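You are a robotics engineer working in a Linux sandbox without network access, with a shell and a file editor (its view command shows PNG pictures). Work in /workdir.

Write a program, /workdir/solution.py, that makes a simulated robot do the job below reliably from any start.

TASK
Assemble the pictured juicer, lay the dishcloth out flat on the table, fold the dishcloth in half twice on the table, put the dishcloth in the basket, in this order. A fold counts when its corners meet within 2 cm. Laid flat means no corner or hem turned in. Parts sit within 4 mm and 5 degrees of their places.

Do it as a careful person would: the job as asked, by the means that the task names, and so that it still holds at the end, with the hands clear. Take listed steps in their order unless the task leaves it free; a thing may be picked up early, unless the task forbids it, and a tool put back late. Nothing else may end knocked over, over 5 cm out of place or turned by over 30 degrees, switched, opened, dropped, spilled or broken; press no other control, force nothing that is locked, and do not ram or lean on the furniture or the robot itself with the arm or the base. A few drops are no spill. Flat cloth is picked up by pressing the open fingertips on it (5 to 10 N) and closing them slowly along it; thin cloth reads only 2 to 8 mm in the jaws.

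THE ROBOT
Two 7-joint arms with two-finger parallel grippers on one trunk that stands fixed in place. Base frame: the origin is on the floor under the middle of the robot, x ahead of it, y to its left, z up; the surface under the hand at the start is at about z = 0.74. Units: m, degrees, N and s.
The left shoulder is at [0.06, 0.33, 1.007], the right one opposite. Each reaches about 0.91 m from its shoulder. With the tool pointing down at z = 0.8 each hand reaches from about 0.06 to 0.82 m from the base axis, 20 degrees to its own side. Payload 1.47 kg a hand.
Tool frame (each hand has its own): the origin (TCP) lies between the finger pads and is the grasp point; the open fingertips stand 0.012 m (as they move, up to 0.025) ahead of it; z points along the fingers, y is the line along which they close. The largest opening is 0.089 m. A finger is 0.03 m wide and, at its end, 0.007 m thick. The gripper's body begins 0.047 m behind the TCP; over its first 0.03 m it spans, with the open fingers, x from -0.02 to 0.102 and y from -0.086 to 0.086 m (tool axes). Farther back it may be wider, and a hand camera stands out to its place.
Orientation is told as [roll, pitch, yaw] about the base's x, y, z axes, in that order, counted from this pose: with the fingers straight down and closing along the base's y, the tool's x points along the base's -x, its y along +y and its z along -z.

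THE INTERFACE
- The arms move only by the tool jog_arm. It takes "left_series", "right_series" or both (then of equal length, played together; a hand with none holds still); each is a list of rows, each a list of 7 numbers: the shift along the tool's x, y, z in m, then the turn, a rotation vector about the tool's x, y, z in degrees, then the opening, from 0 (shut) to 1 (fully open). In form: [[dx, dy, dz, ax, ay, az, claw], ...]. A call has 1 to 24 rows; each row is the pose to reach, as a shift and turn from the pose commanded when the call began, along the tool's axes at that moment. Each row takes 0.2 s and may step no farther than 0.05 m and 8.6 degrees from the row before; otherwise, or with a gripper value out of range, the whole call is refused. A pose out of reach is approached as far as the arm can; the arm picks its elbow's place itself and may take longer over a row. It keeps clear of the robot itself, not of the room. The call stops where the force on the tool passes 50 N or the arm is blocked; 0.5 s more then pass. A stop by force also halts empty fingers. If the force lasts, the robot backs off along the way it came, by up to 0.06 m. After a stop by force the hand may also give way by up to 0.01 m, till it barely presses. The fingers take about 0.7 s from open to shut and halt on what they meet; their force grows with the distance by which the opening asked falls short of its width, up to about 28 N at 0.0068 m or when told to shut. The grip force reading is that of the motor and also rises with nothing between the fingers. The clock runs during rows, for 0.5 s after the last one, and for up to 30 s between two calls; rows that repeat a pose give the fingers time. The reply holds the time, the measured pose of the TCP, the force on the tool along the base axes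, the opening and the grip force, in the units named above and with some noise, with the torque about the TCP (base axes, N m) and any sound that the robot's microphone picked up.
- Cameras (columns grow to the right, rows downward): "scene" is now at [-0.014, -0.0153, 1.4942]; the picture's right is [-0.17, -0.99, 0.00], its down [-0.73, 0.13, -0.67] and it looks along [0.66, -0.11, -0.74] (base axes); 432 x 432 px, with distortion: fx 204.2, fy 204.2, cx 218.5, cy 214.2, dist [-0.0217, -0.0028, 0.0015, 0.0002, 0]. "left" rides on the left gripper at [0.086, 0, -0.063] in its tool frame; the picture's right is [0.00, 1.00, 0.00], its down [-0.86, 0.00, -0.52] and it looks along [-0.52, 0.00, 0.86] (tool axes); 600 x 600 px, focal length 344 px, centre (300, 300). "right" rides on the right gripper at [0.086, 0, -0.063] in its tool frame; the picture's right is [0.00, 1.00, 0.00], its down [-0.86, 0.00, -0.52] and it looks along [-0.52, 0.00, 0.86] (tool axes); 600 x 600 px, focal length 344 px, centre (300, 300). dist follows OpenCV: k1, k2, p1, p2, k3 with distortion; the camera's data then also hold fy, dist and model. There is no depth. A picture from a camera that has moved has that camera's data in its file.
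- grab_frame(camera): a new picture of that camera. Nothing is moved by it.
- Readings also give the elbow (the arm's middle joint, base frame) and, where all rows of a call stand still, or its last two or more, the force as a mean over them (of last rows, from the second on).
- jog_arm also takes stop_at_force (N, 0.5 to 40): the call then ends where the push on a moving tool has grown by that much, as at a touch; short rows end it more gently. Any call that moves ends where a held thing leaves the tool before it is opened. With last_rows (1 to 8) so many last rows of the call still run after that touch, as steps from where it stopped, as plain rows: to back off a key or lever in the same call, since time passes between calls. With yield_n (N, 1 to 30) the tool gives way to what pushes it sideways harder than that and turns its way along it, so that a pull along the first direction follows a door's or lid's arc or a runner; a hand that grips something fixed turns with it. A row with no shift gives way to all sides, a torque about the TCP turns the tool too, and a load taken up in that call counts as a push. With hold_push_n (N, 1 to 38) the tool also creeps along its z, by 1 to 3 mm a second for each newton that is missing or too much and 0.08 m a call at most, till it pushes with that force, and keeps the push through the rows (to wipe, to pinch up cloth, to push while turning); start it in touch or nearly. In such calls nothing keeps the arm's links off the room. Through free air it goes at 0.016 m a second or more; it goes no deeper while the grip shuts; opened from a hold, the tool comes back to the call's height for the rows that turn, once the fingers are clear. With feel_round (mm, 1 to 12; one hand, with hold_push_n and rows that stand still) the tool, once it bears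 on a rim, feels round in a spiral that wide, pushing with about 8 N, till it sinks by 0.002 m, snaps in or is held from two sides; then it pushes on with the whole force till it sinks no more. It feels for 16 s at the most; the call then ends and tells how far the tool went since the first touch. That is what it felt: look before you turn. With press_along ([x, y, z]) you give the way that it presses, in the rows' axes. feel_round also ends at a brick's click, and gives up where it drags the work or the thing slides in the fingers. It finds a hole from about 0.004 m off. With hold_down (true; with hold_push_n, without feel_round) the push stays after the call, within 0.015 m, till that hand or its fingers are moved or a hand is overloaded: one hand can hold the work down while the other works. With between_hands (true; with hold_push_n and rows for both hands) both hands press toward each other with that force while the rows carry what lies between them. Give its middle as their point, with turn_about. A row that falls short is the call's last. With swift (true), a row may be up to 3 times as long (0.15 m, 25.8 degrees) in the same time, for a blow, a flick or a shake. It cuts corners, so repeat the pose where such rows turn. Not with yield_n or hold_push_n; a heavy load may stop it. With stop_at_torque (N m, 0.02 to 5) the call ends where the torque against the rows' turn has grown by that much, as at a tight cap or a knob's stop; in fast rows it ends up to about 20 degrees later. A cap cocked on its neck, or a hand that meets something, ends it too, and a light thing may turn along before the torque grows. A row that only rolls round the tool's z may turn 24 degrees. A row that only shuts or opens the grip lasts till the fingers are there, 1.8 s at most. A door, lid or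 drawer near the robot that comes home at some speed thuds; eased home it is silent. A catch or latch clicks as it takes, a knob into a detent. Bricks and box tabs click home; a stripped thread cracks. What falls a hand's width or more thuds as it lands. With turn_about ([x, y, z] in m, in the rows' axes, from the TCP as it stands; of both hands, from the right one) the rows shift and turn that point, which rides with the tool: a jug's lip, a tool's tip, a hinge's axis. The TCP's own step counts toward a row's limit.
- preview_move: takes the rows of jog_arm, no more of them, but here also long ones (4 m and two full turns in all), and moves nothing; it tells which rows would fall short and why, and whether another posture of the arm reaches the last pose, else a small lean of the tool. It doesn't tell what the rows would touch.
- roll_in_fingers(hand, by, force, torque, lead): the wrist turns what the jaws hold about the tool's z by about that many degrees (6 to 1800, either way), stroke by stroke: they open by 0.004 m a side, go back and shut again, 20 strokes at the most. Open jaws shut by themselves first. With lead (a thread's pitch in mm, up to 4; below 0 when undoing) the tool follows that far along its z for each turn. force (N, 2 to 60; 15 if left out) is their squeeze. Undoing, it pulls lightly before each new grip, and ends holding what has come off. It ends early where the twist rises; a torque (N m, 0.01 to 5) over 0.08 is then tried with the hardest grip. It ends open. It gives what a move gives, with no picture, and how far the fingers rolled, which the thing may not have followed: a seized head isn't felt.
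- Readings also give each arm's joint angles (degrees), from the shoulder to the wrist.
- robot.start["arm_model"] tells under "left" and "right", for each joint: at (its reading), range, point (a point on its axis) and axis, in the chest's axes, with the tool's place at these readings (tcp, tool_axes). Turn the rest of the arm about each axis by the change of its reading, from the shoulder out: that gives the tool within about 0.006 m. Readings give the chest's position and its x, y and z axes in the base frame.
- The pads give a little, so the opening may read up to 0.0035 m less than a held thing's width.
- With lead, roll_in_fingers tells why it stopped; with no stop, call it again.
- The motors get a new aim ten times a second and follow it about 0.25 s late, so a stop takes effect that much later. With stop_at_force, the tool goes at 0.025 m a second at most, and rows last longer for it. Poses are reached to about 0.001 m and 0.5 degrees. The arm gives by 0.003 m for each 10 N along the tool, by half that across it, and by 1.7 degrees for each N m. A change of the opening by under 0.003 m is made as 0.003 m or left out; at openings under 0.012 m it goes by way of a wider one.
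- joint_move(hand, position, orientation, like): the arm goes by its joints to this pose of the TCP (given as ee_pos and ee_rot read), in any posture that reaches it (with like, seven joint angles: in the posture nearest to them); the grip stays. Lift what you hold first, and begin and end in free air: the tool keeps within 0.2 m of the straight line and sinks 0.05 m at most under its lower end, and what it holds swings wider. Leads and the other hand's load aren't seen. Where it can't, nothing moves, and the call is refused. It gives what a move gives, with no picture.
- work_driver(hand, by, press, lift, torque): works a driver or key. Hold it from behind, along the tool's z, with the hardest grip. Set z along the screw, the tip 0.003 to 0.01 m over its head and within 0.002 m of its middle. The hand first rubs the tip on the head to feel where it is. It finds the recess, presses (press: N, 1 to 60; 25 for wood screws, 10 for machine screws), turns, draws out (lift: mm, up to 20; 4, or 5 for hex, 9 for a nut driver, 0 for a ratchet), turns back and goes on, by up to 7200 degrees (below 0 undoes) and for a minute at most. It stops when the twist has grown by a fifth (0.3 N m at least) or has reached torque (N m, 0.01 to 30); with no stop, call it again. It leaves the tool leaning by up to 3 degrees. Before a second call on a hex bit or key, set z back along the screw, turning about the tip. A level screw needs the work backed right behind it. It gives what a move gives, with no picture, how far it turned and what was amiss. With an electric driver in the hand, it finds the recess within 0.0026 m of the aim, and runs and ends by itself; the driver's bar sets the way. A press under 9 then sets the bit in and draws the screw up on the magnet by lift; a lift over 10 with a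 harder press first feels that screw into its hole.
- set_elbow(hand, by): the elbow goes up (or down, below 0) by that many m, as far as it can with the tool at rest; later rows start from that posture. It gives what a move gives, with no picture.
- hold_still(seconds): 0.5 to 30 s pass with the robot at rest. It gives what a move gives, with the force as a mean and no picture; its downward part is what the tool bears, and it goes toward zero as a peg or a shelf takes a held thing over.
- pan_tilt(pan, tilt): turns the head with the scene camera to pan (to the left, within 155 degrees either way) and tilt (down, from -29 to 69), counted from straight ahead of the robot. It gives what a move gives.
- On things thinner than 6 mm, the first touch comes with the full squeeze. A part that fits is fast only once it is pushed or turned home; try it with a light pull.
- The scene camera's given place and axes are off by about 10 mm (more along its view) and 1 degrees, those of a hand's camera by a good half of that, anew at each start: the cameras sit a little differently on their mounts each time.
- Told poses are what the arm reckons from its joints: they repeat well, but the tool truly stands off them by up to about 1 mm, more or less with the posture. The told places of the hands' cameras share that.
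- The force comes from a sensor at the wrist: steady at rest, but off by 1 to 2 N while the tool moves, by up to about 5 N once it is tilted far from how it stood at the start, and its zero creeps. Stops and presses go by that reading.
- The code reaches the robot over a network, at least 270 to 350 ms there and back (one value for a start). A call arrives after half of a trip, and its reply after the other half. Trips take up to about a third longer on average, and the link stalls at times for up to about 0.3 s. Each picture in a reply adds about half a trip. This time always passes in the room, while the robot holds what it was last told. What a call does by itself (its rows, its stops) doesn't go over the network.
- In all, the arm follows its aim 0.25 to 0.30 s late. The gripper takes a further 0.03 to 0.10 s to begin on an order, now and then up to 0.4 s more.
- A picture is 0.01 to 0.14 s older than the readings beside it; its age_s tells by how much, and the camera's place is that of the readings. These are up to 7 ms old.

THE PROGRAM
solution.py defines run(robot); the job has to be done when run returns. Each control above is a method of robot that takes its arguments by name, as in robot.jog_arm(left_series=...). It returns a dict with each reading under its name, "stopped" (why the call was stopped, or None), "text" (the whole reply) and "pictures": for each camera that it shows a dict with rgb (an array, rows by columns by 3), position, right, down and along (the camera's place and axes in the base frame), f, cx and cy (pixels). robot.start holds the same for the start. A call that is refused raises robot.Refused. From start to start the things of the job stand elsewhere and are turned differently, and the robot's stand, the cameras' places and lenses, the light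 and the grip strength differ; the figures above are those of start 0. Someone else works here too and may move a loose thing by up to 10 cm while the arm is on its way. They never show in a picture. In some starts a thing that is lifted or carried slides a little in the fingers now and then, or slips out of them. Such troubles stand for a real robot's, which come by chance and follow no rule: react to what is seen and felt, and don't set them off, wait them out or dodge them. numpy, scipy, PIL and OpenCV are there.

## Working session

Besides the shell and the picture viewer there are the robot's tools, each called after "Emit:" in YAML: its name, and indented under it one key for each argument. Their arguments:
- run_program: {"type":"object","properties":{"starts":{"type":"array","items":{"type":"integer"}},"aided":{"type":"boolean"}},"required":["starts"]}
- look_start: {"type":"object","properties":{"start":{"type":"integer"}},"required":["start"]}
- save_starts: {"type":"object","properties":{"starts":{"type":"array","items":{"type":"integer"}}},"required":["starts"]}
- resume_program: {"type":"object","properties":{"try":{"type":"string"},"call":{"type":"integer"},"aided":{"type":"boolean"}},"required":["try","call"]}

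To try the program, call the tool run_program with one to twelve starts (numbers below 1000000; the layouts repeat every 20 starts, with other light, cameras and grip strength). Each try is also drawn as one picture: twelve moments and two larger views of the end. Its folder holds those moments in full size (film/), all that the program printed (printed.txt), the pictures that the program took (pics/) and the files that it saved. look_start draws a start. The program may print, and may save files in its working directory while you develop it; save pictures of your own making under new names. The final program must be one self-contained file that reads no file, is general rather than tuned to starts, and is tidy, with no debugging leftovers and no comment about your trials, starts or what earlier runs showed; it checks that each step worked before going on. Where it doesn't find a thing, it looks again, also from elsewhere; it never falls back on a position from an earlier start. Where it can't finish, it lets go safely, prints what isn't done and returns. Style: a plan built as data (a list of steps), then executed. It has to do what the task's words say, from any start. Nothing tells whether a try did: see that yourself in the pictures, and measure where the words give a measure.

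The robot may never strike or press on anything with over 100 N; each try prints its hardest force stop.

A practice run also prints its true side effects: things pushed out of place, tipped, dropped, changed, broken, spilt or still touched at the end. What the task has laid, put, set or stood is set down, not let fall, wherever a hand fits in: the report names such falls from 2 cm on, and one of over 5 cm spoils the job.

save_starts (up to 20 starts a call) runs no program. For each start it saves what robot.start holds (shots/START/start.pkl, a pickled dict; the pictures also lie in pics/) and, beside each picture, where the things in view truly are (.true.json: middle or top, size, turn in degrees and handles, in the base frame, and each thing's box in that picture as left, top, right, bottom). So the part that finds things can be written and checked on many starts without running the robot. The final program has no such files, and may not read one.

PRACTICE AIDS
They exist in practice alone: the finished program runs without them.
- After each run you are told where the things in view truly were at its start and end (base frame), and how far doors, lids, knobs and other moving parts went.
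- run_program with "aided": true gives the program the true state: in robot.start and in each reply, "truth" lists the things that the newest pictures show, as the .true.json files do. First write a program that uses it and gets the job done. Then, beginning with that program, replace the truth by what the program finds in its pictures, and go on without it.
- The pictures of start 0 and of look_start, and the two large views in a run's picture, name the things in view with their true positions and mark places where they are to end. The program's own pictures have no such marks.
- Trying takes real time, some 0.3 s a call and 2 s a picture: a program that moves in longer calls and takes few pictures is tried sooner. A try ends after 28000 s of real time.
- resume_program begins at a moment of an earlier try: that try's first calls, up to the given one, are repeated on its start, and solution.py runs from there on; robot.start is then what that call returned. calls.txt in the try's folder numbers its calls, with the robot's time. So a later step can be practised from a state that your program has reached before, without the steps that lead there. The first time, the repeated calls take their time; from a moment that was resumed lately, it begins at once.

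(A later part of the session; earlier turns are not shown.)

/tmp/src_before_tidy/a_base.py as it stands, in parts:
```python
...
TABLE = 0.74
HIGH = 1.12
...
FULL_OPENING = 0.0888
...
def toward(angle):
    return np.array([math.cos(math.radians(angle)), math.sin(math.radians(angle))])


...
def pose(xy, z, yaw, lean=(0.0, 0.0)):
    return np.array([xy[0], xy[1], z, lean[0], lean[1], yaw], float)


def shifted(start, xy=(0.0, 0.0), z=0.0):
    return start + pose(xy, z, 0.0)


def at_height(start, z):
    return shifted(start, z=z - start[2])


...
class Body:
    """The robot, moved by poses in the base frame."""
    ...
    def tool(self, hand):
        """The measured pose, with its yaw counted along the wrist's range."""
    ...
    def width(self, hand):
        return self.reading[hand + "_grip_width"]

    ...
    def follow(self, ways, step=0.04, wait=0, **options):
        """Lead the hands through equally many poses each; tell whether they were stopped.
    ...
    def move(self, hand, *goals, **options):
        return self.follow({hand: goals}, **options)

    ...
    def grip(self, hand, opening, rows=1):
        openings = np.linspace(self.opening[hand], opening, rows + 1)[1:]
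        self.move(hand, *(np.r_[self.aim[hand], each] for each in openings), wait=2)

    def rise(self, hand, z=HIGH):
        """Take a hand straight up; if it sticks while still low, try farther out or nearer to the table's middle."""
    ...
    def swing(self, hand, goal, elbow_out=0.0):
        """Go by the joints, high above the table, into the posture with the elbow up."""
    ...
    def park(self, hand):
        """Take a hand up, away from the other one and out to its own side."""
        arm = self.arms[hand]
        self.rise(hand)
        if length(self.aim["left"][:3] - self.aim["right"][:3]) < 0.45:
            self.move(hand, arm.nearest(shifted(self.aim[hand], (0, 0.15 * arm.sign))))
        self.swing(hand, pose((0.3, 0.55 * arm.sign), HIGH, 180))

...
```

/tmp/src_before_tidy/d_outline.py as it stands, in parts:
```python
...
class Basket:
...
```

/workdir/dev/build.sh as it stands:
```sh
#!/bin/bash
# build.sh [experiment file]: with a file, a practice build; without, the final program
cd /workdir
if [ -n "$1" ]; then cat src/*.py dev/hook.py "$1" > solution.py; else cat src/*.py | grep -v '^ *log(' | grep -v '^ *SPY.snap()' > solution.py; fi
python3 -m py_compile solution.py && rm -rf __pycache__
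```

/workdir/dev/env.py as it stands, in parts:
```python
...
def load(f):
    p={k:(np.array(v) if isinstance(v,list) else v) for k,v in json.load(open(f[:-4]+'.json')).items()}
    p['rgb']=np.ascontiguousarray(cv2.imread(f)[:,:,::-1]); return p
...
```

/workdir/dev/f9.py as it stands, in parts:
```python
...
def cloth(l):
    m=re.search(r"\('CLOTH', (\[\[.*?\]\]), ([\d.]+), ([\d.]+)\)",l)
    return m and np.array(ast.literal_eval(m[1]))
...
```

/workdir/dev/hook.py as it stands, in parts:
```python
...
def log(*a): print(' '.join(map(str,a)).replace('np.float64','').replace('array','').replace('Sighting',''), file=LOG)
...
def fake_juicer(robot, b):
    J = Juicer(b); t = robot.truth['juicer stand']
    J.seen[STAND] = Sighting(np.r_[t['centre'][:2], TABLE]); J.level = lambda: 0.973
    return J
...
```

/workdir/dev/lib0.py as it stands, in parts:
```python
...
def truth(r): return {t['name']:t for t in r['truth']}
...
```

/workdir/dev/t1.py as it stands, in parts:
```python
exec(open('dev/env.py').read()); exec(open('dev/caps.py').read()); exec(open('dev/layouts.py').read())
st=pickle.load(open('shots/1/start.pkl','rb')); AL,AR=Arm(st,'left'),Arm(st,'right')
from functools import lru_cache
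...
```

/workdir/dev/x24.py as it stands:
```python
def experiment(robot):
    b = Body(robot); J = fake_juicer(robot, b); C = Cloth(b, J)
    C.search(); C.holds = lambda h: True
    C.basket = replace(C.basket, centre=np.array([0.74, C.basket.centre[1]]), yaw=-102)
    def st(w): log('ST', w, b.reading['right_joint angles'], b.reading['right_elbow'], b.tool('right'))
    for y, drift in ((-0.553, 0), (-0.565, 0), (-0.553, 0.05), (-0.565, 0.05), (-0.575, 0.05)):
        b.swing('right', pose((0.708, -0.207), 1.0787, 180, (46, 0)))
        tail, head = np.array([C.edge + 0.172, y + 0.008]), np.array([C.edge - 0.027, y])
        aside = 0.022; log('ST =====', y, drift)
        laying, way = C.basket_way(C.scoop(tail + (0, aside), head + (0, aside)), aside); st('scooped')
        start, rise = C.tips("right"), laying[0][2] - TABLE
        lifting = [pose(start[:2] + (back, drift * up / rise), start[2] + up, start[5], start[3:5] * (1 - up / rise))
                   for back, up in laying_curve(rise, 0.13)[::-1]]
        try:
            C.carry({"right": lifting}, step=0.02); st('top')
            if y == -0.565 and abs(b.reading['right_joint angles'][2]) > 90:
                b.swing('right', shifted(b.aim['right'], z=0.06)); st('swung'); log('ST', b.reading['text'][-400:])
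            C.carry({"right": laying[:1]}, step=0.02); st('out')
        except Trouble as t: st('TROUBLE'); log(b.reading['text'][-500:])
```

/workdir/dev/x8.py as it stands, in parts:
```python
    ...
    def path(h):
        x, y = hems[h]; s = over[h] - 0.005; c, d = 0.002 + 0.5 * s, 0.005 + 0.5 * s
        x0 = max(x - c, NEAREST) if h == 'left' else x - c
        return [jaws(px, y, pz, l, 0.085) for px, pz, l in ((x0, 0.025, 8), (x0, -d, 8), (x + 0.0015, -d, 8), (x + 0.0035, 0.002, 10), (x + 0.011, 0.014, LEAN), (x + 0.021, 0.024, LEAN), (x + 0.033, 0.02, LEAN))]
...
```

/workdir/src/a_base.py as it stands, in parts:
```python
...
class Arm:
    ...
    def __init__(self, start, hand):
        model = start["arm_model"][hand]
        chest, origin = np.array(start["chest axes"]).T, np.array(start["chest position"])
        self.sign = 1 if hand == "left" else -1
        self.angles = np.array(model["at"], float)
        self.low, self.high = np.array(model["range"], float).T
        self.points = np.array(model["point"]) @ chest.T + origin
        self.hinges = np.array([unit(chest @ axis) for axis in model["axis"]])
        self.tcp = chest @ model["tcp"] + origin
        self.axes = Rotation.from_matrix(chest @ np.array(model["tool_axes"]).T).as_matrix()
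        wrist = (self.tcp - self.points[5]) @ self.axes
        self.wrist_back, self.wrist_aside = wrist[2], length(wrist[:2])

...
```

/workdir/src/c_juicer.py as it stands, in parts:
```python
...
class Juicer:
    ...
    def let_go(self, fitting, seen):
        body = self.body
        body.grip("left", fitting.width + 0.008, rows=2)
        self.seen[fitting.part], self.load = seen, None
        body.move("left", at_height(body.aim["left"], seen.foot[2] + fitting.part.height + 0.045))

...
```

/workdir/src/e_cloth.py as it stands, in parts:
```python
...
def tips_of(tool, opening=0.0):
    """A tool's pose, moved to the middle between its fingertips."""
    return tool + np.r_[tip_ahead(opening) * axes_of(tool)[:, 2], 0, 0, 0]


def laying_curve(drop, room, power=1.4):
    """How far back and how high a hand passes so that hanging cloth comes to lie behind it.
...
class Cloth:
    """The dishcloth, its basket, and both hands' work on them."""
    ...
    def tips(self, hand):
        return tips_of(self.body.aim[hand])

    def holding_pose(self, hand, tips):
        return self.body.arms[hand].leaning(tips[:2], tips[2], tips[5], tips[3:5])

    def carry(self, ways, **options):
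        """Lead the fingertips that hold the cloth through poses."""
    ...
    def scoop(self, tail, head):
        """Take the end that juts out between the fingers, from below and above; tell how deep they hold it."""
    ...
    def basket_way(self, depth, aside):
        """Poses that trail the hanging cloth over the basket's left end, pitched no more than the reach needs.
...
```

```bash
cd /workdir; for s in 221 223; do grep -E "^ST|STOP|OOR|joint 0|Error" runs/068_start$s/log.txt | tail -n +12 | cut -c1-230; echo; done
```

```text
  #27 49.3 joint 0  r [0.7081, -0.2083, 1.0782] [-0.4, 45.8, 179.6] F[-0.3, 0.7, -0.8] w0.0887   
ST ===== -0.553 0
ST scooped [31.2, -57.3, -101.3, 172.4, 35.7, -18.9, -29.3] [-0.1292, -0.505, 1.1571] [ 0.3098 -0.5305  0.7579 44.9637  1.8059 92.3   ]
ST top [-29.2, -7.3, 1.4, 125.2, 2.6, 58.8, 58.7] [0.073, -0.336, 1.3041] [ 0.4562 -0.5307  0.9712  3.8937  0.2427 92.0966]
ST out [-0.8, 47.4, 23.7, 52.8, 2.6, 69.3, 25.1] [0.308, -0.312, 1.1699] [  0.7518  -0.1189   0.9896   7.5009  22.3087 167.9385]
  #36 80.6 joint 0  r [0.7088, -0.2063, 1.0784] [0.2, 46.2, -179.8] F[-0.2, 0.4, -0.2] w0.0   
ST ===== -0.565 0
ST scooped [31.3, -55.6, -101.6, 170.7, 34.6, -16.3, -28.2] [-0.1249, -0.5029, 1.164] [ 0.3104 -0.5426  0.7583 44.9668  1.7275 92.2   ]
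ST top [-25.4, -6.4, -3.6, 124.1, 2.2, 58.8, 57.6] [0.0761, -0.3409, 1.3039] [ 0.4565 -0.5422  0.9715  4.1926  0.2683 92.2963]
ST out [1.0, 46.7, 19.8, 53.0, 6.1, 69.6, 23.9] [0.307, -0.308, 1.172] [  0.7507  -0.1192   0.9892   7.2633  22.3562 167.7764]
  #45 111.9 joint 0  r [0.7075, -0.2072, 1.0787] [0.0, 46.2, 179.9] F[0.2, 0.4, -0.6] w0.0   
ST ===== -0.553 0.05
ST scooped [31.0, -57.1, -101.4, 172.5, 34.8, -18.6, -28.6] [-0.129, -0.5039, 1.1581] [ 0.31   -0.5307  0.7583 45.0637  1.8099 92.3   ]
ST top [-31.8, -11.1, 9.1, 128.8, 4.0, 58.8, 63.0] [0.06, -0.32, 1.3041] [ 0.4563 -0.485   0.9713  3.7934  0.2457 92.1967]
ST out [-2.4, 48.2, 27.4, 52.5, -0.5, 69.6, 26.4] [0.3101, -0.3161, 1.168] [  0.7517  -0.119    0.9886   7.3492  22.2437 168.0155]
  #53 141.3 joint 0  r [0.7076, -0.2068, 1.079] [-0.1, 46.0, 179.8] F[-0.1, 0.2, -0.2] w0.0   
ST ===== -0.565 0.05
ST scooped [31.0, -55.3, -101.7, 170.8, 34.1, -16.1, -27.9] [-0.1251, -0.5009, 1.165] [ 0.3097 -0.5429  0.7582 44.9669  1.7275 92.3414]
ST top [-29.3, -10.2, 5.4, 128.0, 3.2, 58.8, 62.2] [0.0619, -0.3251, 1.305] [ 0.4562 -0.4967  0.9713  3.7929  0.2523 92.2967]
ST out [-1.4, 47.8, 25.1, 52.3, 1.4, 69.9, 25.6] [0.309, -0.314, 1.169] [  0.7513  -0.1192   0.9899   7.1977  22.1782 168.0927]
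  #61 171.3 joint 0  r [0.7084, -0.2065, 1.078] [-0.3, 46.1, 179.6] F[0.0, 0.4, -0.4] w0.0   
ST ===== -0.575 0.05
ST scooped [31.4, -54.9, -100.9, 168.7, 38.4, -14.4, -31.2] [-0.123, -0.5021, 1.167] [ 0.3103 -0.5525  0.7586 44.9669  1.7275 92.3414]
ST top [-28.5, -9.5, 3.4, 127.3, 3.0, 58.8, 61.1] [0.0651, -0.329, 1.305] [ 0.4557 -0.5068  0.9717  3.9888  0.36   92.293 ]
ST out [0.0, 46.8, 21.7, 53.2, 4.5, 69.2, 24.6] [0.307, -0.3101, 1.1721] [  0.7512  -0.1193   0.9892   7.4476  22.3157 167.8178]

  #27 48.7 joint 0  r [0.7093, -0.2068, 1.0784] [0.1, 45.9, -180.0] F[0.2, -1.0, 0.7] w0.0887   
ST ===== -0.553 0
ST scooped [13.8, -48.6, -97.8, 175.9, 33.7, -5.4, -33.6] [-0.146, -0.4341, 1.195] [ 0.2618 -0.5307  0.7584 45.0605  1.8883 92.2585]
ST top [-34.6, -15.6, 3.3, 133.2, 3.6, 59.0, 54.5] [0.0389, -0.3119, 1.3029] [ 0.4086 -0.5302  0.971   3.9965  0.1675 92.4   ]
ST out [-5.0, 49.2, 23.6, 47.8, 2.6, 76.8, 21.2] [0.3141, -0.331, 1.162] [  0.7533  -0.1802   0.9917   4.9253  21.3425 168.0774]
  #36 79.7 joint 0  r [0.7075, -0.2076, 1.0779] [-0.1, 45.8, -179.9] F[0.7, -1.2, 0.4] w0.0   
ST ===== -0.565 0
ST scooped [14.8, -47.8, -98.6, 174.0, 33.0, -3.8, -33.2] [-0.1422, -0.437, 1.1981] [ 0.2616 -0.5427  0.7582 44.9638  1.8059 92.4414]
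ST top [-34.3, -14.3, 1.6, 132.0, 3.3, 59.1, 53.6] [0.043, -0.317, 1.3041] [ 0.4081 -0.5425  0.9717  4.0936  0.25   92.0964]
ST out [-3.4, 49.5, 20.6, 46.7, 4.9, 77.6, 20.4] [0.315, -0.326, 1.16] [  0.7532  -0.1783   0.9908   4.5883  21.3119 168.1193]
  #45 111.4 joint 0  r [0.7074, -0.2069, 1.0787] [0.0, 46.2, -180.0] F[-0.2, -0.8, 0.5] w0.0   
ST ===== -0.553 0.05
ST scooped [14.2, -49.1, -98.3, 175.9, 33.9, -6.0, -34.0] [-0.1469, -0.4362, 1.193] [ 0.2621 -0.5309  0.7578 45.0668  1.7313 92.2   ]
ST top [-33.4, -20.0, 7.8, 137.1, 5.3, 59.4, 59.2] [0.0209, -0.296, 1.3002] [ 0.4086 -0.4844  0.9709  3.9968  0.1605 92.3   ]
ST out [-5.5, 49.9, 25.2, 47.3, 1.4, 77.1, 21.9] [0.3159, -0.332, 1.159] [  0.7533  -0.1782   0.9892   4.5774  21.621  167.7805]
  #53 141.1 joint 0  r [0.708, -0.2071, 1.0786] [0.3, 46.2, 180.0] F[0.4, -0.8, 0.6] w0.0   
ST ===== -0.565 0.05
ST scooped [15.1, -48.1, -99.0, 173.9, 32.7, -4.1, -33.0] [-0.143, -0.438, 1.1961] [ 0.2626 -0.5429  0.7579 45.1636  1.814  92.3   ]
ST top [-34.2, -18.9, 6.9, 136.0, 5.1, 59.5, 57.6] [0.026, -0.299, 1.3008] [ 0.4084 -0.4965  0.9713  3.9888  0.36   92.293 ]
ST out [-4.6, 49.9, 23.1, 46.8, 3.1, 77.3, 21.1] [0.3161, -0.3301, 1.1591] [  0.7538  -0.1787   0.9898   4.5948  21.6171 168.    ]
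  #61 170.2 joint 0  r [0.7074, -0.2073, 1.0781] [-0.3, 45.9, 179.9] F[0.1, -0.8, 0.4] w0.0   
ST ===== -0.575 0.05
ST scooped [16.0, -47.6, -99.6, 172.4, 32.8, -3.2, -33.1] [-0.1389, -0.441, 1.1981] [ 0.2621 -0.5521  0.7576 44.9729  1.5705 92.2828]
ST top [-34.1, -17.8, 5.7, 135.2, 4.5, 59.3, 57.1] [0.0301, -0.303, 1.3019] [ 0.4089 -0.5066  0.971   3.9937  0.2463 92.0965]
ST out [-5.3, 49.9, 24.8, 47.1, 1.6, 77.2, 21.6] [0.3161, -0.331, 1.159] [  0.7534  -0.1788   0.9895   4.5741  21.5192 168.    ]
```

```bash
cd /workdir && python3 - <<'E'
import glob,os
for d,pics in (('064_start181',(426,470)),):
    C=[l.split() for l in open(f'runs/{d}/calls.txt')]
    G=[i for i,c in enumerate(C) if c[3]=='grab_frame']
    F=sorted(int(os.path.basename(f).split('_')[0]) for f in glob.glob(f'runs/{d}/pics/*.png') if not os.path.basename(f).startswith('000_'))
    print(d,len(G),len(F)); m=dict(zip(F,G))
    def show(a,b): print(' | '.join(f"{C[i][0]} {float(C[i][1])-float(C[i-1][1]):.1f} {C[i][3][:4]}" for i in range(a,b+1)), C[a][1])
    show(m[426],m[470]); show(m[871],len(C)-1)
import json
for d,ns in (('066_start221',(569,571,586,1049,1051)),('067_start221',()),('064_start181',(449,451,452,454,468))):
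    for f in sorted(glob.glob(f'runs/{d}/pics/*_right.json')):
        n=int(os.path.basename(f).split('_')[0])
        if n in ns: print(f,json.load(open(f)))
E
grep -rn "held up\|a hand is held" runs/*/printed.txt runs/*/log.txt | cut -c1-120 | head -20
```

```text
064_start181 175 175
375 0.3 grab | 376 4.5 jog_ | 377 0.4 grab | 378 1.8 jog_ | 379 2.8 jog_ | 380 5.7 jog_ | 381 1.3 jog_ | 382 2.6 jog_ | 383 2.4 join | 384 1.9 jog_ | 385 0.3 grab | 386 2.0 join | 387 0.4 grab | 388 6.1 jog_ | 389 4.0 jog_ | 390 2.9 jog_ | 391 5.6 jog_ | 392 1.1 jog_ | 393 2.4 jog_ | 394 1.4 jog_ | 395 2.5 jog_ | 396 3.2 join | 397 1.8 jog_ | 398 0.3 grab | 399 1.9 join | 400 0.3 grab | 401 5.7 jog_ | 402 3.8 jog_ | 403 3.5 jog_ | 404 5.6 jog_ | 405 4.1 jog_ | 406 2.4 jog_ | 407 1.1 join | 408 2.0 jog_ | 409 2.8 jog_ | 410 3.4 jog_ | 411 1.6 jog_ | 412 2.9 jog_ | 413 6.6 join | 414 1.9 jog_ | 415 0.3 grab | 416 2.6 join | 417 0.3 grab 843.0
805 0.4 grab | 806 4.2 jog_ | 807 0.3 grab | 808 1.9 jog_ | 809 2.8 jog_ | 810 5.7 jog_ | 811 1.2 jog_ | 812 2.8 jog_ | 813 2.4 join | 814 1.8 jog_ | 815 0.3 grab | 816 1.9 join | 817 0.3 grab | 818 6.2 jog_ | 819 4.0 jog_ | 820 2.9 jog_ | 821 5.6 jog_ | 822 1.0 jog_ | 823 2.5 jog_ | 824 1.2 jog_ | 825 2.5 jog_ | 826 3.3 join | 827 1.8 jog_ | 828 0.3 grab | 829 1.9 join | 830 0.3 grab | 831 6.3 jog_ | 832 3.9 jog_ | 833 3.5 jog_ | 834 5.7 jog_ | 835 5.8 jog_ | 836 1.8 jog_ | 837 4.9 jog_ | 838 2.2 jog_ | 839 1.5 jog_ | 840 2.4 jog_ | 841 2.6 join | 842 1.8 jog_ | 843 0.3 grab | 844 2.2 join | 845 0.3 grab | 846 6.2 jog_ | 847 4.1 jog_ | 848 2.4 jog_ | 849 5.7 jog_ | 850 1.0 jog_ | 851 2.5 jog_ | 852 1.2 jog_ | 853 2.6 jog_ | 854 3.2 join | 855 2.0 jog_ | 856 0.4 grab | 857 2.1 join | 858 0.3 grab | 859 2.5 jog_ | 860 2.5 join 1866.2
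runs/066_start221/pics/569_right.json {'position': [0.7982, -0.3669, 1.194], 'right': [0.003, -1.0, 0.0022], 'down': [-0.985, -0.0034, -0.1728], 'along': [0.1729, -0.0017, -0.985], 'f': 343.8, 'cx': 300.0, 'cy': 300.0, 'age_s': 0.027}
runs/066_start221/pics/571_right.json {'position': [0.7598, -0.2069, 1.1855], 'right': [-0.0009, -1.0, 0.0024], 'down': [-0.9669, 0.0003, -0.2555], 'along': [0.2555, -0.0026, -0.9669], 'f': 343.8, 'cx': 300.0, 'cy': 300.0, 'age_s': 0.037}
runs/066_start221/pics/586_right.json {'position': [0.6304, -0.6246, 1.1851], 'right': [-0.0032, -1.0, 0.0015], 'down': [-0.9651, 0.0035, 0.2619], 'along': [-0.2619, -0.0007, -0.9651], 'f': 343.8, 'cx': 300.0, 'cy': 300.0, 'age_s': 0.025}
runs/064_start181/pics/452_right.json {'position': [0.7602, -0.2025, 1.1856], 'right': [-0.0055, -1.0, -0.0022], 'down': [-0.966, 0.0059, -0.2588], 'along': [0.2589, 0.0008, -0.966], 'f': 343.8, 'cx': 300.0, 'cy': 300.0, 'age_s': 0.047}
runs/064_start181/pics/468_right.json {'position': [0.6359, -0.6227, 1.1854], 'right': [0.0011, -1.0, -0.0033], 'down': [-0.9655, -0.002, 0.2603], 'along': [-0.2603, 0.0029, -0.9655], 'f': 343.8, 'cx': 300.0, 'cy': 300.0, 'age_s': 0.048}
runs/015_start20/printed.txt:1:<run_path>.Trouble: the left hand is held up on its way
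runs/015_start31/printed.txt:1:<run_path>.Trouble: the left hand is held up on its way
runs/056_start112/printed.txt:1:could not fold the dishcloth again: the right hand is held up on its way
runs/056_start112/printed.txt:2:could not fold the dishcloth again: the right hand is held up on its way
runs/056_start112/printed.txt:3:could not fold the dishcloth again: the right hand is held up on its way
runs/056_start112/printed.txt:4:could not fold the dishcloth again: the right hand is held up on its way
runs/059_start132/printed.txt:1:could not put the dishcloth in the basket: the right hand is held up at the table's edge
runs/062_start172/printed.txt:1:could not put the dishcloth in the basket: the right hand is held up at the table's edge
runs/064_start181/printed.txt:1:could not put the dishcloth in the basket: a hand is held up with the dishcloth
runs/066_start221/printed.txt:1:could not put the dishcloth in the basket: a hand is held up with the dishcloth
runs/066_start221/printed.txt:2:could not put the dishcloth in the basket: a hand is held up with the dishcloth
runs/015_start20/log.txt:46:    raise Trouble(f"the {hand} hand is held up on its way")
runs/015_start20/log.txt:47:<run_path>.Trouble: the left hand is held up on its way
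runs/015_start31/log.txt:47:    raise Trouble(f"the {hand} hand is held up on its way")
runs/015_start31/log.txt:48:<run_path>.Trouble: the left hand is held up on its way
runs/048_start66/log.txt:128:SLIP a hand is held up with the dishcloth
runs/055_start89/log.txt:352:SLIP the left hand is held up on its way
runs/055_start89/log.txt:391:SLIP the left hand is held up on its way
runs/055_start89/log.txt:439:SLIP a hand is held up with the dishcloth
runs/055_start91/log.txt:353:SLIP the left hand is held up on its way
```

```bash
cd /workdir && python3 - <<'E'
import pickle
s=pickle.load(open('shots/1/start.pkl','rb'))
open('dev/x25.py','w').write('MODEL = '+repr(s['arm_model'])+'''
def experiment(robot):
    log(robot.start['text'][:1500]); robot.start.setdefault('arm_model', MODEL)
    b = Body(robot); b.opening['right'] = 0
    def st(w): log('ST', w, b.reading['right_joint angles'], b.reading['right_elbow'], b.tool('right'), SPY.cloth())
    st('stopped'); robot.pan_tilt(pan=-35, tilt=45); robot.grab_frame(camera='scene')
    b.swing('right', shifted(b.aim['right'], z=0.06)); st('swung'); robot.grab_frame(camera='scene'); st('')
''')
E
dev/build.sh dev/x25.py
```

```text
(no output)
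```

Emit:
resume_program:
  try: "064_start181"
  call: 405
  aided: true

```text
start 181: the program ran to its end; ended at 934 s after 8 calls; force stops 0; side effects: red towel is still touched; picture: runs/069_start181/film.png
truly, at the start (base frame, m): juicer stand middle [0.458, 0.15, 0.754], turned 21.0 degrees; juice cup middle [0.63, 0.48, 0.781], turned 11.0 degrees; pip strainer middle [0.454, 0.47, 0.757], turned -89.0 degrees; pulp sieve middle [0.651, 0.135, 0.753], turned 15.0 degrees; lemon cone middle [0.52, 0.352, 0.771], turned -89.0 degrees; dust dome middle [0.637, 0.335, 0.778], turned -89.0 degrees; lime cone middle [0.461, 0.302, 0.761], turned -89.0 degrees; dome grip middle [0.425, 0.366, 0.755], turned -89.0 degrees; dishcloth middle [0.515, -0.263, 0.755], its own corners [[0.676, -0.249, 0.741], [0.618, -0.372, 0.741], [0.367, -0.291, 0.741], [0.464, -0.093, 0.741]], 44% lying open; table top [0.735, 0.315, 0.74], turned 90.0 degrees; linen tray top [0.839, -0.284, 0.745], turned -103.0 degrees; draining tray middle [0.544, 0.404, 0.746], turned -89.0 degrees
truly, at the end (base frame, m): juicer stand middle [0.458, 0.15, 0.754], turned 21.0 degrees; juice cup middle [0.458, 0.132, 0.793], turned -88.0 degrees; pip strainer middle [0.459, 0.15, 0.832], turned 168.0 degrees; pulp sieve middle [0.459, 0.151, 0.836], turned 92.0 degrees; lemon cone middle [0.459, 0.15, 0.85], turned 48.0 degrees; dust dome middle [0.459, 0.149, 0.869], turned -176.0 degrees; lime cone middle [0.459, 0.15, 0.84], turned 123.0 degrees; dome grip middle [0.459, 0.149, 0.902], turned -177.0 degrees; dishcloth middle [0.602, -0.325, 0.94], its own corners [[0.529, -0.291, 0.857], [0.554, -0.272, 0.857], [0.55, -0.28, 0.848], [0.538, -0.284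, 0.859]], 6% lying open; table top [0.735, 0.315, 0.74], turned 90.0 degrees; linen tray top [0.741, -0.284, 0.745], turned -102.0 degrees; basket middle [0.741, -0.284, 0.76], turned -102.0 degrees
```

```bash
cd /workdir; cat runs/069*/log.txt | cut -c1-400
```

```text
time_s: 925.3
left_ee_pos: [0.301, 0.5501, 1.1202]
left_ee_rot: [-0.1, 0.0, 179.9]
left_wrist_force: [0.0, 0.1, 0.0]
left_torque: [0.0, 0.01, 0.02]
left_grip_width: 0.0304
left_finger_force: 0.1
left_joint angles: [-40.3, -28.3, -1.5, 118.4, -0.7, 89.9, -41.7]
left_elbow: [-0.0119, 0.271, 1.2901]
right_ee_pos: [0.6211, -0.2993, 0.9819]
right_ee_rot: [-13.1, -4.6, 134.7]
right_wrist_force: [0.9, -0.6, 0.1]
right_torque: [0.09, 0.16, -0.03]
right_grip_width: 0.0048
right_finger_force: 24.8
right_joint angles: [168.0, -65.7, -107.5, 25.2, 126.7, -95.9, -119.4]
right_elbow: [0.338, -0.338, 1.113]
right hand out of reach, approached as far as the arm can: row 16 (row 16: joint 6 at its end (1 is at the shoulder); short by 0.013 m and 2.0 degrees)
right joints allow a turn about the tool's z of: [300.0, -60.0]
chest position: [0.0, -0.0, 1.0072]
chest axes: [[1.0, 0.0001, -0.0001], [-0.0001, 1.0, -0.0001], [0.0001, 0.0001, 1.0]]
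head pan, tilt: [-4.3, 51.7]
ST stopped [168.0, -65.7, -107.5, 25.2, 126.7, -95.9, -119.4] [0.338, -0.338, 1.113] [  0.6211  -0.2993   0.9819   6.1424  12.4367 134.1715] ('CLOTH', [[0.56, -0.255, 0.797], [0.584, -0.242, 0.798], [0.582, -0.249, 0.788], [0.569, -0.25, 0.8]], 0.08, 0.991)
  #1 927.0 pan_t 0 {'pan': -35, 'tilt': 45} l [0.3012, 0.5498, 1.1202] [-0.1, 0.0, 179.9] F[0.0, -0.1, 0.1] w0.0304   
  #2 pic scene
  #3 928.7 jog_a 4  r [0.6193, -0.3007, 0.9904] [-13.2, -4.2, 134.5] F[1.0, -0.7, 0.0] w0.0048  right hand OOR: row 2 (row 2: joint 6 at its end (1 is at the shoulder); short by 0.017 m and 0.0 degrees) 
  #4 930.1 jog_a 4  r [0.6182, -0.34, 0.9912] [-13.8, -4.1, 134.5] F[0.9, -0.7, 0.2] w0.0048  right hand OOR: row 2 (row 2: joint 6 at its end (1 is at the shoulder); short by 0.024 m and 1.0 degrees) 
  #5 932.0 jog_a 5  r [0.5771, -0.3395, 1.0415] [-14.0, -3.9, 134.9] F[1.1, -1.0, 0.0] w0.0048   
  #6 joint_move REFUSED it found no way there; nothing moved
  #7 933.6 jog_a 2  r [0.5941, -0.3248, 1.0417] [-13.6, -4.2, 134.6] F[0.9, -0.9, 0.4] w0.0048  right hand OOR: row 1 (row 1: joint 6 at its end (1 is at the shoulder); short by 0.007 m and 0.0 degrees) 
ST swung [162.9, -53.7, -127.0, 32.5, 149.7, -94.8, -123.2] [0.3159, -0.365, 1.1549] [  0.5941  -0.3248   1.0417   6.7987  12.4918 134.099 ] ('CLOTH', [[0.526, -0.295, 0.858], [0.549, -0.278, 0.858], [0.545, -0.29, 0.849], [0.534, -0.289, 0.86]], 0.06, 1.05)
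  #8 pic scene
ST  [162.9, -53.7, -127.0, 32.5, 149.7, -94.8, -123.2] [0.3159, -0.365, 1.1549] [  0.5941  -0.3248   1.0417   6.7987  12.4918 134.099 ] ('CLOTH', [[0.537, -0.279, 0.856], [0.56, -0.266, 0.857], [0.557, -0.273, 0.848], [0.546, -0.273, 0.859]], 0.08, 1.05)
wall 24 sim 933.6
```

```bash
cd /workdir && python3 - <<'E'
s=open('dev/x25.py').read().split('def experiment')[0]
open('dev/x25.py','w').write(s+'''def experiment(robot):
    robot.start.setdefault('arm_model', MODEL)
    b = Body(robot); b.opening['right'] = 0; C = Cloth(b, None); C.basket = Basket(np.array([0.741, -0.284]), -102)
    def st(w): log('ST', w, b.reading['right_joint angles'], b.reading['right_elbow'], b.tool('right'), SPY.cloth())
    robot.pan_tilt(pan=-35, tilt=45)
    b.move('right', pose((0.4562, -0.53), 0.9716, 92, (4, 0)), step=0.02); st('top')
    a = b.aim['right'].copy()
    for goal in (at_height(a, HIGH), pose((0.55, -0.4), HIGH, 130), pose((0.6, -0.3), HIGH, 168, (0, 10)), pose((0.5, -0.55), HIGH, 180)):
        b.swing('right', goal); robot.grab_frame(camera='scene'); st('swung')
        if b.reading['right_joint angles'][5] > 0: break
    laying, way = C.basket_way(0.021, 0.022)
    C.carry({"right": laying[:1]}, step=0.02, wait=3); robot.grab_frame(camera='scene'); st('out')
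    C.carry({"right": laying[1:]}, step=0.03)
    C.let_go({"right": way}, 0.03, 0.01); b.rise('right'); robot.grab_frame(camera='scene'); st('done')
''')
E
dev/build.sh dev/x25.py
```

```text
(no output)
```

Emit:
resume_program:
  try: "064_start181"
  call: 405
  aided: true

```text
start 181: the program ran to its end; ended at 944 s after 16 calls; force stops 0; side effects: red towel is still touched; picture: runs/070_start181/film.png
truly, at the start (base frame, m): juicer stand middle [0.458, 0.15, 0.754], turned 21.0 degrees; juice cup middle [0.63, 0.48, 0.781], turned 11.0 degrees; pip strainer middle [0.454, 0.47, 0.757], turned -89.0 degrees; pulp sieve middle [0.651, 0.135, 0.753], turned 15.0 degrees; lemon cone middle [0.52, 0.352, 0.771], turned -89.0 degrees; dust dome middle [0.637, 0.335, 0.778], turned -89.0 degrees; lime cone middle [0.461, 0.302, 0.761], turned -89.0 degrees; dome grip middle [0.425, 0.366, 0.755], turned -89.0 degrees; dishcloth middle [0.515, -0.263, 0.755], its own corners [[0.676, -0.249, 0.741], [0.618, -0.372, 0.741], [0.367, -0.291, 0.741], [0.464, -0.093, 0.741]], 44% lying open; table top [0.735, 0.315, 0.74], turned 90.0 degrees; linen tray top [0.839, -0.284, 0.745], turned -103.0 degrees; draining tray middle [0.544, 0.404, 0.746], turned -89.0 degrees
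truly, at the end (base frame, m): juicer stand middle [0.458, 0.15, 0.754], turned 21.0 degrees; juice cup middle [0.458, 0.132, 0.793], turned -88.0 degrees; pip strainer middle [0.459, 0.15, 0.832], turned 168.0 degrees; pulp sieve middle [0.459, 0.151, 0.836], turned 92.0 degrees; lemon cone middle [0.459, 0.15, 0.85], turned 48.0 degrees; dust dome middle [0.459, 0.149, 0.869], turned -176.0 degrees; dome grip middle [0.459, 0.149, 0.902], turned -177.0 degrees; dishcloth middle [0.567, -0.382, 0.979], its own corners [[0.503, -0.345, 0.892], [0.523, -0.332, 0.893], [0.52, -0.339, 0.884], [0.511, -0.339, 0.894]], 7% lying open; table top [0.735, 0.315, 0.74], turned 90.0 degrees; linen tray top [0.741, -0.284, 0.745], turned -102.0 degrees; basket middle [0.741, -0.284, 0.76], turned -102.0 degrees
<run_path>.Trouble: a hand is held up with the dishcloth
```

```bash
cd /workdir; cat runs/070*/log.txt | cut -c1-330
```

```text
  #1 927.0 pan_t 0 {'pan': -35, 'tilt': 45} l [0.3012, 0.5498, 1.1202] [-0.1, 0.0, 179.9] F[0.0, -0.1, 0.1] w0.0304   
  #2 930.8 jog_a 15  r [0.4555, -0.53, 0.9719] [-4.0, -0.1, 92.3] F[1.0, -0.4, -0.1] w0.0048   
ST top [108.0, -36.4, -110.3, 90.1, 145.4, -74.1, -90.8] [0.1649, -0.4941, 1.2321] [ 0.4555 -0.53    0.9719  3.9928  0.2603 92.2965] ('CLOTH', [[0.423, -0.472, 0.784], [0.451, -0.476, 0.783], [0.443, -0.478, 0.774], [0.434, -0.472, 0.786]], 0.06, 0.977)
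  #3 933.5 jog_a 6  r [0.4558, -0.5313, 1.1209] [-4.1, 0.1, 91.9] F[0.5, -0.5, 0.2] w0.0048   
  #4 joint_move REFUSED it found no way there; nothing moved
  #5 934.9 jog_a 1  r [0.4557, -0.5316, 1.1206] [-4.0, 0.1, 91.8] F[0.54, -0.53, 0.12] w0.0048   
  #6 pic scene
ST swung [136.8, -27.9, -150.8, 56.0, 168.0, -95.1, -110.6] [0.207, -0.4328, 1.244] [ 0.4557 -0.5316  1.1206  4.0012  0.0259 91.8035] ('CLOTH', [[0.433, -0.472, 0.931], [0.458, -0.477, 0.931], [0.45, -0.481, 0.922], [0.443, -0.473, 0.933]], 0.07, 1.125)
  #7 joint_move REFUSED it found no way there; nothing moved
  #8 936.9 jog_a 5  r [0.4673, -0.513, 1.1202] [-4.0, 0.7, 97.1] F[0.5, -0.4, 0.1] w0.0048  right hand OOR: row 1 (row 1: joint 5, 6 at its end (1 is at the shoulder); short by 0.011 m and 3.0 degrees) 
  #9 pic scene
ST swung [147.9, -27.1, -166.4, 55.0, 175.0, -94.7, -117.9] [0.218, -0.415, 1.2451] [ 0.4673 -0.513   1.1202  4.0558 -0.1991 97.1244] ('CLOTH', [[0.434, -0.461, 0.93], [0.459, -0.463, 0.93], [0.453, -0.467, 0.921], [0.445, -0.46, 0.932]], 0.07, 1.124)
  #10 joint_move REFUSED it found no way there; nothing moved
  #11 938.8 jog_a 10  r [0.4742, -0.4982, 1.1205] [-4.0, 0.6, 101.8] F[0.9, -0.4, -0.8] w0.0048  right hand OOR: row 1 (row 1: joint 5, 6 at its end (1 is at the shoulder); short by 0.009 m and 2.0 degrees) 
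  #12 pic scene
ST swung [148.7, -27.6, -164.0, 54.4, 174.1, -95.1, -119.9] [0.222, -0.4109, 1.243] [  0.4742  -0.4982   1.1205   4.038    0.2316 101.821 ] ('CLOTH', [[0.435, -0.448, 0.931], [0.46, -0.449, 0.931], [0.452, -0.454, 0.922], [0.445, -0.446, 0.934]], 0.06, 1.125)
  #13 joint_move REFUSED it found no way there; nothing moved
  #14 940.8 jog_a 10  r [0.4751, -0.5027, 1.1212] [-4.3, 1.8, 109.7] F[0.4, -0.3, 0.1] w0.0048  right hand OOR: row 2 (row 2: joint 5, 6 at its end (1 is at the shoulder); short by 0.007 m and 8.0 degrees) 
  #15 pic scene
ST swung [150.1, -27.4, -167.5, 54.2, 175.6, -94.5, -129.3] [0.2221, -0.4101, 1.2439] [  0.4751  -0.5027   1.1212   4.6546  -0.2417 109.7676] ('CLOTH', [[0.438, -0.457, 0.93], [0.463, -0.455, 0.93], [0.457, -0.461, 0.922], [0.448, -0.455, 0.932]], 0.07, 1.125)
basket way 0 1
  #16 943.9 jog_a 24  r [0.5585, -0.3766, 1.0808] [-8.9, -1.3, 128.9] F[0.3, -0.9, 0.2] w0.0048  right hand OOR: row 9 (row 9: joint 5, 6 at its end (1 is at the shoulder); short by 0.021 m and 3.0 degrees) 
Traceback (most recent call last):
  File "solution.py", line 2255, in run
    try: experiment(SPY)
         ~~~~~~~~~~^^^^^
  File "solution.py", line 2342, in experiment
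    C.carry({"right": laying[:1]}, step=0.02, wait=3); robot.grab_frame(camera='scene'); st('out')
    ~~~~~~~^^^^^^^^^^^^^^^^^^^^^^^^^^^^^^^^^^^^^^^^^^
  File "solution.py", line 1644, in carry
    raise Trouble("a hand is held up with the dishcloth")
<run_path>.Trouble: a hand is held up with the dishcloth

wall 68 sim 943.9
```

```bash
cd /workdir && python3 - <<'E'
s=open('dev/x25.py').read().split('def experiment')[0]
open('dev/x25.py','w').write(s+'''def experiment(robot):
    robot.start.setdefault('arm_model', MODEL)
    b = Body(robot); b.opening['right'] = 0; C = Cloth(b, None)
    def st(w): log('ST', w, b.reading['right_joint angles'], b.reading['right_elbow'], b.tool('right')[:3], b.width('right'))
    def go(way, step=0.02, **k): b.follow({'right': [C.holding_pose('right', t) for t in way]}, step=step, **k)
    b.move('right', pose((0.4562, -0.53), 0.9716, 92, (4, 0)), step=0.04); st('top')
    start = tips_of(np.array([0.3098, -0.5305, 0.7582, 44.97, 1.6, 92.0])); rise = 0.226
    def lift(drift=0, power=1, yaw=0, run=0.13):
        return [pose(start[:2] + (back, drift * up / rise), start[2] + up, start[5] + yaw * up / rise, start[3:5] * (1 - up / rise) ** power)
                for back, up in laying_curve(rise, run)[::-1]]
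    last = lift()
    for name, way, step, elbow in (('plain', lift(), .02, 0), ('drift', lift(0.05), .02, 0), ('early', lift(power=3), .02, 0), ('late', lift(power=0.5), .02, 0),
                                   ('slow', lift(), .008, 0), ('fast', lift()[::2] + lift()[-1:], .04, 0), ('elbow up', lift(), .02, 0.05), ('elbow down', lift(), .02, -0.05), ('plain', lift(), .02, 0)):
        go(last[::-1], 0.03, wait=3); st('   low'); last = way
        if elbow: b.reading = robot.set_elbow(hand='right', by=elbow); st('   elbow')
        go(way, step); st(name)
''')
E
dev/build.sh dev/x25.py
```

```text
(no output)
```

Emit:
resume_program:
  try: "064_start181"
  call: 405
  aided: true

```text
start 181: the program ran to its end; ended at 1035 s after 28 calls; force stops 0; side effects: red towel is still touched; picture: runs/071_start181/film.png
truly, at the start (base frame, m): juicer stand middle [0.458, 0.15, 0.754], turned 21.0 degrees; juice cup middle [0.63, 0.48, 0.781], turned 11.0 degrees; pip strainer middle [0.454, 0.47, 0.757], turned -89.0 degrees; pulp sieve middle [0.651, 0.135, 0.753], turned 15.0 degrees; lemon cone middle [0.52, 0.352, 0.771], turned -89.0 degrees; dust dome middle [0.637, 0.335, 0.778], turned -89.0 degrees; lime cone middle [0.461, 0.302, 0.761], turned -89.0 degrees; dome grip middle [0.425, 0.366, 0.755], turned -89.0 degrees; dishcloth middle [0.515, -0.263, 0.755], its own corners [[0.676, -0.249, 0.741], [0.618, -0.372, 0.741], [0.367, -0.291, 0.741], [0.464, -0.093, 0.741]], 44% lying open; table top [0.735, 0.315, 0.74], turned 90.0 degrees; linen tray top [0.839, -0.284, 0.745], turned -103.0 degrees; draining tray middle [0.544, 0.404, 0.746], turned -89.0 degrees
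truly, at the end (base frame, m): juicer stand middle [0.458, 0.15, 0.754], turned 21.0 degrees; juice cup middle [0.458, 0.132, 0.793], turned -88.0 degrees; pip strainer middle [0.459, 0.15, 0.832], turned 168.0 degrees; pulp sieve middle [0.459, 0.151, 0.836], turned 92.0 degrees; lemon cone middle [0.459, 0.15, 0.85], turned 48.0 degrees; dust dome middle [0.459, 0.149, 0.869], turned -176.0 degrees; dome grip middle [0.459, 0.149, 0.902], turned -177.0 degrees; dishcloth middle [0.456, -0.541, 0.872], its own corners [[0.441, -0.469, 0.792], [0.464, -0.474, 0.788], [0.452, -0.484, 0.781], [0.447, -0.487, 0.784]], 8% lying open; table top [0.735, 0.315, 0.74], turned 90.0 degrees; linen tray top [0.741, -0.284, 0.745], turned -102.0 degrees; basket middle [0.741, -0.284, 0.76], turned -102.0 degrees
```

```bash
cd /workdir; grep -E "^ST|STOP|OOR|Error|wall" runs/071*/log.txt | cut -c1-200
```

```text
ST top [108.0, -36.1, -110.6, 90.2, 145.6, -73.7, -90.7] [0.165, -0.493, 1.2331] [ 0.4558 -0.5304  0.9716] 0.0048
ST    low [38.1, -42.5, -100.7, 155.8, 127.1, 1.5, -110.8] [-0.07, -0.4971, 1.2159] [ 0.3089 -0.5305  0.7585] 0.0044
ST plain [106.8, -37.9, -107.6, 90.5, 143.3, -74.7, -88.8] [0.1628, -0.5, 1.2279] [ 0.4559 -0.5312  0.9713] 0.0044
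ST    low [38.2, -44.0, -101.1, 154.9, 129.1, 0.3, -114.0] [-0.0738, -0.501, 1.2109] [ 0.3093 -0.5312  0.759 ] 0.0044
ST drift [107.9, -34.0, -105.9, 95.9, 146.1, -72.0, -83.9] [0.1619, -0.4819, 1.242] [ 0.4558 -0.4851  0.9715] 0.0044
ST    low [37.7, -42.3, -100.0, 156.3, 124.3, 1.7, -107.4] [-0.0699, -0.4961, 1.2181] [ 0.3087 -0.5308  0.7592] 0.004
ST early [111.4, -41.9, -108.1, 86.2, 139.8, -80.9, -86.8] [0.1821, -0.5049, 1.2141] [ 0.4576 -0.531   0.972 ] 0.004
ST    low [37.4, -42.1, -99.5, 156.5, 123.5, 1.8, -106.8] [-0.07, -0.494, 1.2191] [ 0.3084 -0.5312  0.7599] 0.004
ST late [92.4, -34.5, -97.4, 100.9, 144.4, -63.6, -89.2] [0.1189, -0.4992, 1.2449] [ 0.4519 -0.5312  0.9708] 0.004
ST    low [37.1, -43.1, -99.3, 156.1, 125.0, 1.0, -108.8] [-0.0729, -0.4961, 1.215] [ 0.3097 -0.5314  0.762 ] 0.004
ST slow [105.7, -39.9, -104.5, 90.9, 140.7, -75.8, -86.8] [0.1619, -0.507, 1.223] [ 0.4559 -0.5312  0.9716] 0.004
ST    low [36.7, -43.2, -99.6, 156.2, 125.8, 1.5, -110.0] [-0.0751, -0.4952, 1.2151] [ 0.3092 -0.5315  0.7621] 0.004
ST fast [106.1, -39.2, -105.6, 90.8, 141.6, -75.5, -87.5] [0.1629, -0.504, 1.225] [ 0.4553 -0.5309  0.9719] 0.0036
ST    low [37.6, -43.4, -100.6, 155.7, 127.0, 0.9, -111.6] [-0.0739, -0.4982, 1.213] [ 0.3079 -0.531   0.759 ] 0.0036
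ST    elbow [38.7, -28.6, -98.2, 160.9, 111.1, 13.7, -87.1] [-0.022, -0.4619, 1.2611] [ 0.3078 -0.5311  0.7587] 0.0036
ST elbow up [103.0, -49.2, -92.9, 92.6, 130.0, -81.8, -78.7] [0.1611, -0.536, 1.196] [ 0.4557 -0.5312  0.9717] 0.0036
ST    low [39.8, -23.2, -98.3, 161.8, 108.6, 18.2, -81.9] [-0.001, -0.4478, 1.2729] [ 0.3077 -0.5306  0.7584] 0.0036
ST    elbow [37.6, -40.6, -99.2, 157.3, 120.3, 2.9, -102.3] [-0.0638, -0.4911, 1.2241] [ 0.3076 -0.5305  0.7587] 0.0036
ST elbow down [105.2, -41.1, -102.7, 91.2, 139.0, -76.6, -85.4] [0.1621, -0.5109, 1.2201] [ 0.4558 -0.5316  0.9717] 0.0036
ST    low [36.5, -41.7, -98.4, 157.1, 121.8, 2.4, -104.6] [-0.07, -0.491, 1.2209] [ 0.3101 -0.5318  0.7634] 0.0036
ST plain [105.5, -41.1, -103.2, 90.8, 139.5, -76.8, -86.0] [0.163, -0.511, 1.2199] [ 0.4555 -0.5313  0.9718] 0.0036
wall 355 sim 1034.8
```

```bash
cd /workdir && cat > dev/x24.py <<'E'
def experiment(robot):
    b = Body(robot); J = fake_juicer(robot, b); C = Cloth(b, J); b.park('left')
    C.holds = lambda h: True; C.edge, C.end = 0.334, -0.656
    C.basket = Basket(np.array([0.742, -0.284]), -102)
    def st(w): log('ST', w, b.reading['right_joint angles'], b.reading['right_elbow'], b.tool('right')[:3])
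    f = b.note_end; on = []
    def ne(*a):
        f(*a)
        if on: st('   ')
    b.note_end = ne
    cases = ((0.334, -0.552, 1.9), (0.334, -0.559, 3), (0.336, -0.552, 1.9), (0.338, -0.552, 2.5)) if robot.truth['juicer stand']['centre'][0] < 0.47 else ((0.332, -0.552, 1.9), (0.334, -0.552, 4), (0.334, -0.552, 0), (0.345, -0.552, 2))
    for C.edge, y, a in cases:
        on.clear(); b.swing('right', pose((0.738, -0.366), 1.089, 180, (41, 0))); b.grip('right', FULL_OPENING); b.swing('right', pose((0.708, -0.205), 1.0787, 180, (46, 0))); on.append(1)
        head = np.array([C.edge - 0.027, y]); tail = head + 0.2 * toward(a)
        aside = 0.022; log('ST =====', C.edge, y, a)
        laying, way = C.basket_way(C.scoop(tail + (0, aside), head + (0, aside)), aside)
        start, rise = C.tips("right"), laying[0][2] - TABLE
        lifting = [pose(start[:2] + (back, 0), start[2] + up, start[5], start[3:5] * (1 - up / rise))
                   for back, up in laying_curve(rise, 0.13)[::-1]]
        b.follow({'right': [C.holding_pose('right', t) for t in [*lifting, laying[0]]]}, step=0.02)
E
dev/build.sh dev/x24.py
```

```text
(no output)
```

Emit:
run_program:
  starts: [181,216]
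  aided: true

```text
start 181: the program ran to its end; ended at 141 s after 43 calls; force stops 0; side effects: none; picture: runs/072_start181/film.png
truly, at the start (base frame, m): juicer stand middle [0.458, 0.15, 0.754], turned 21.0 degrees; juice cup middle [0.63, 0.48, 0.781], turned 11.0 degrees; pip strainer middle [0.454, 0.47, 0.757], turned -89.0 degrees; pulp sieve middle [0.651, 0.135, 0.753], turned 15.0 degrees; lemon cone middle [0.52, 0.352, 0.771], turned -89.0 degrees; dust dome middle [0.637, 0.335, 0.778], turned -89.0 degrees; lime cone middle [0.461, 0.302, 0.761], turned -89.0 degrees; dome grip middle [0.425, 0.366, 0.755], turned -89.0 degrees; dishcloth middle [0.515, -0.263, 0.755], its own corners [[0.676, -0.249, 0.741], [0.618, -0.372, 0.741], [0.367, -0.291, 0.741], [0.464, -0.093, 0.741]], 44% lying open; table top [0.735, 0.315, 0.74], turned 90.0 degrees; linen tray top [0.839, -0.284, 0.745], turned -103.0 degrees; draining tray middle [0.544, 0.404, 0.746], turned -89.0 degrees
truly, at the end (base frame, m): juicer stand middle [0.458, 0.15, 0.754], turned 21.0 degrees; juice cup middle [0.63, 0.48, 0.781], turned 11.0 degrees; pip strainer middle [0.454, 0.47, 0.757], turned -89.0 degrees; pulp sieve middle [0.651, 0.135, 0.753], turned 15.0 degrees; lemon cone middle [0.52, 0.352, 0.771], turned -89.0 degrees; dust dome middle [0.637, 0.335, 0.778], turned -89.0 degrees; lime cone middle [0.461, 0.302, 0.761], turned -89.0 degrees; dome grip middle [0.425, 0.366, 0.755], turned -89.0 degrees; dishcloth middle [0.515, -0.263, 0.755], its own corners [[0.676, -0.249, 0.741], [0.618, -0.372, 0.741], [0.367, -0.291, 0.741], [0.464, -0.093, 0.741]], 44% lying open; table top [0.735, 0.315, 0.74], turned 90.0 degrees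; linen tray top [0.839, -0.284, 0.745], turned -103.0 degrees; basket middle [0.839, -0.284, 0.76], turned -103.0 degrees; leaflet middle [0.855, 0.208, 0.873], turned -98.0 degrees

start 216: the program ran to its end; ended at 143 s after 43 calls; force stops 0; side effects: none; picture: runs/072_start216/film.png
truly, at the start (base frame, m): juicer stand middle [0.491, 0.149, 0.754], turned -65.0 degrees; juice cup middle [0.602, 0.499, 0.781], turned 83.0 degrees; pip strainer middle [0.458, 0.508, 0.757], turned 8.0 degrees; pulp sieve middle [0.663, 0.125, 0.753], turned -31.0 degrees; lemon cone middle [0.517, 0.365, 0.771], turned -92.0 degrees; dust dome middle [0.634, 0.34, 0.778], turned -92.0 degrees; lime cone middle [0.456, 0.319, 0.761], turned -92.0 degrees; dome grip middle [0.423, 0.384, 0.755], turned -92.0 degrees; dishcloth middle [0.53, -0.284, 0.754], its own corners [[0.666, -0.26, 0.741], [0.625, -0.404, 0.741], [0.438, -0.269, 0.745], [0.462, -0.117, 0.741]], 41% lying open; table top [0.735, 0.315, 0.74], turned 90.0 degrees; linen tray top [0.838, -0.242, 0.745], turned -81.0 degrees; draining tray middle [0.544, 0.416, 0.746], turned -92.0 degrees
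truly, at the end (base frame, m): juicer stand middle [0.491, 0.149, 0.754], turned -65.0 degrees; juice cup middle [0.602, 0.499, 0.781], turned 83.0 degrees; pip strainer middle [0.458, 0.508, 0.757], turned 8.0 degrees; pulp sieve middle [0.663, 0.125, 0.753], turned -31.0 degrees; lemon cone middle [0.517, 0.365, 0.771], turned -92.0 degrees; dust dome middle [0.634, 0.34, 0.778], turned -92.0 degrees; lime cone middle [0.456, 0.319, 0.761], turned -92.0 degrees; dome grip middle [0.423, 0.384, 0.755], turned -92.0 degrees; dishcloth middle [0.53, -0.284, 0.754], its own corners [[0.666, -0.26, 0.741], [0.625, -0.404, 0.741], [0.438, -0.269, 0.745], [0.462, -0.117, 0.741]], 41% lying open; table top [0.735, 0.315, 0.74], turned 90.0 degrees; linen tray top [0.838, -0.242, 0.745], turned -81.0 degrees; basket middle [0.838, -0.242, 0.76], turned -81.0 degrees; leaflet middle [0.855, 0.156, 0.873], turned -91.0 degrees
```

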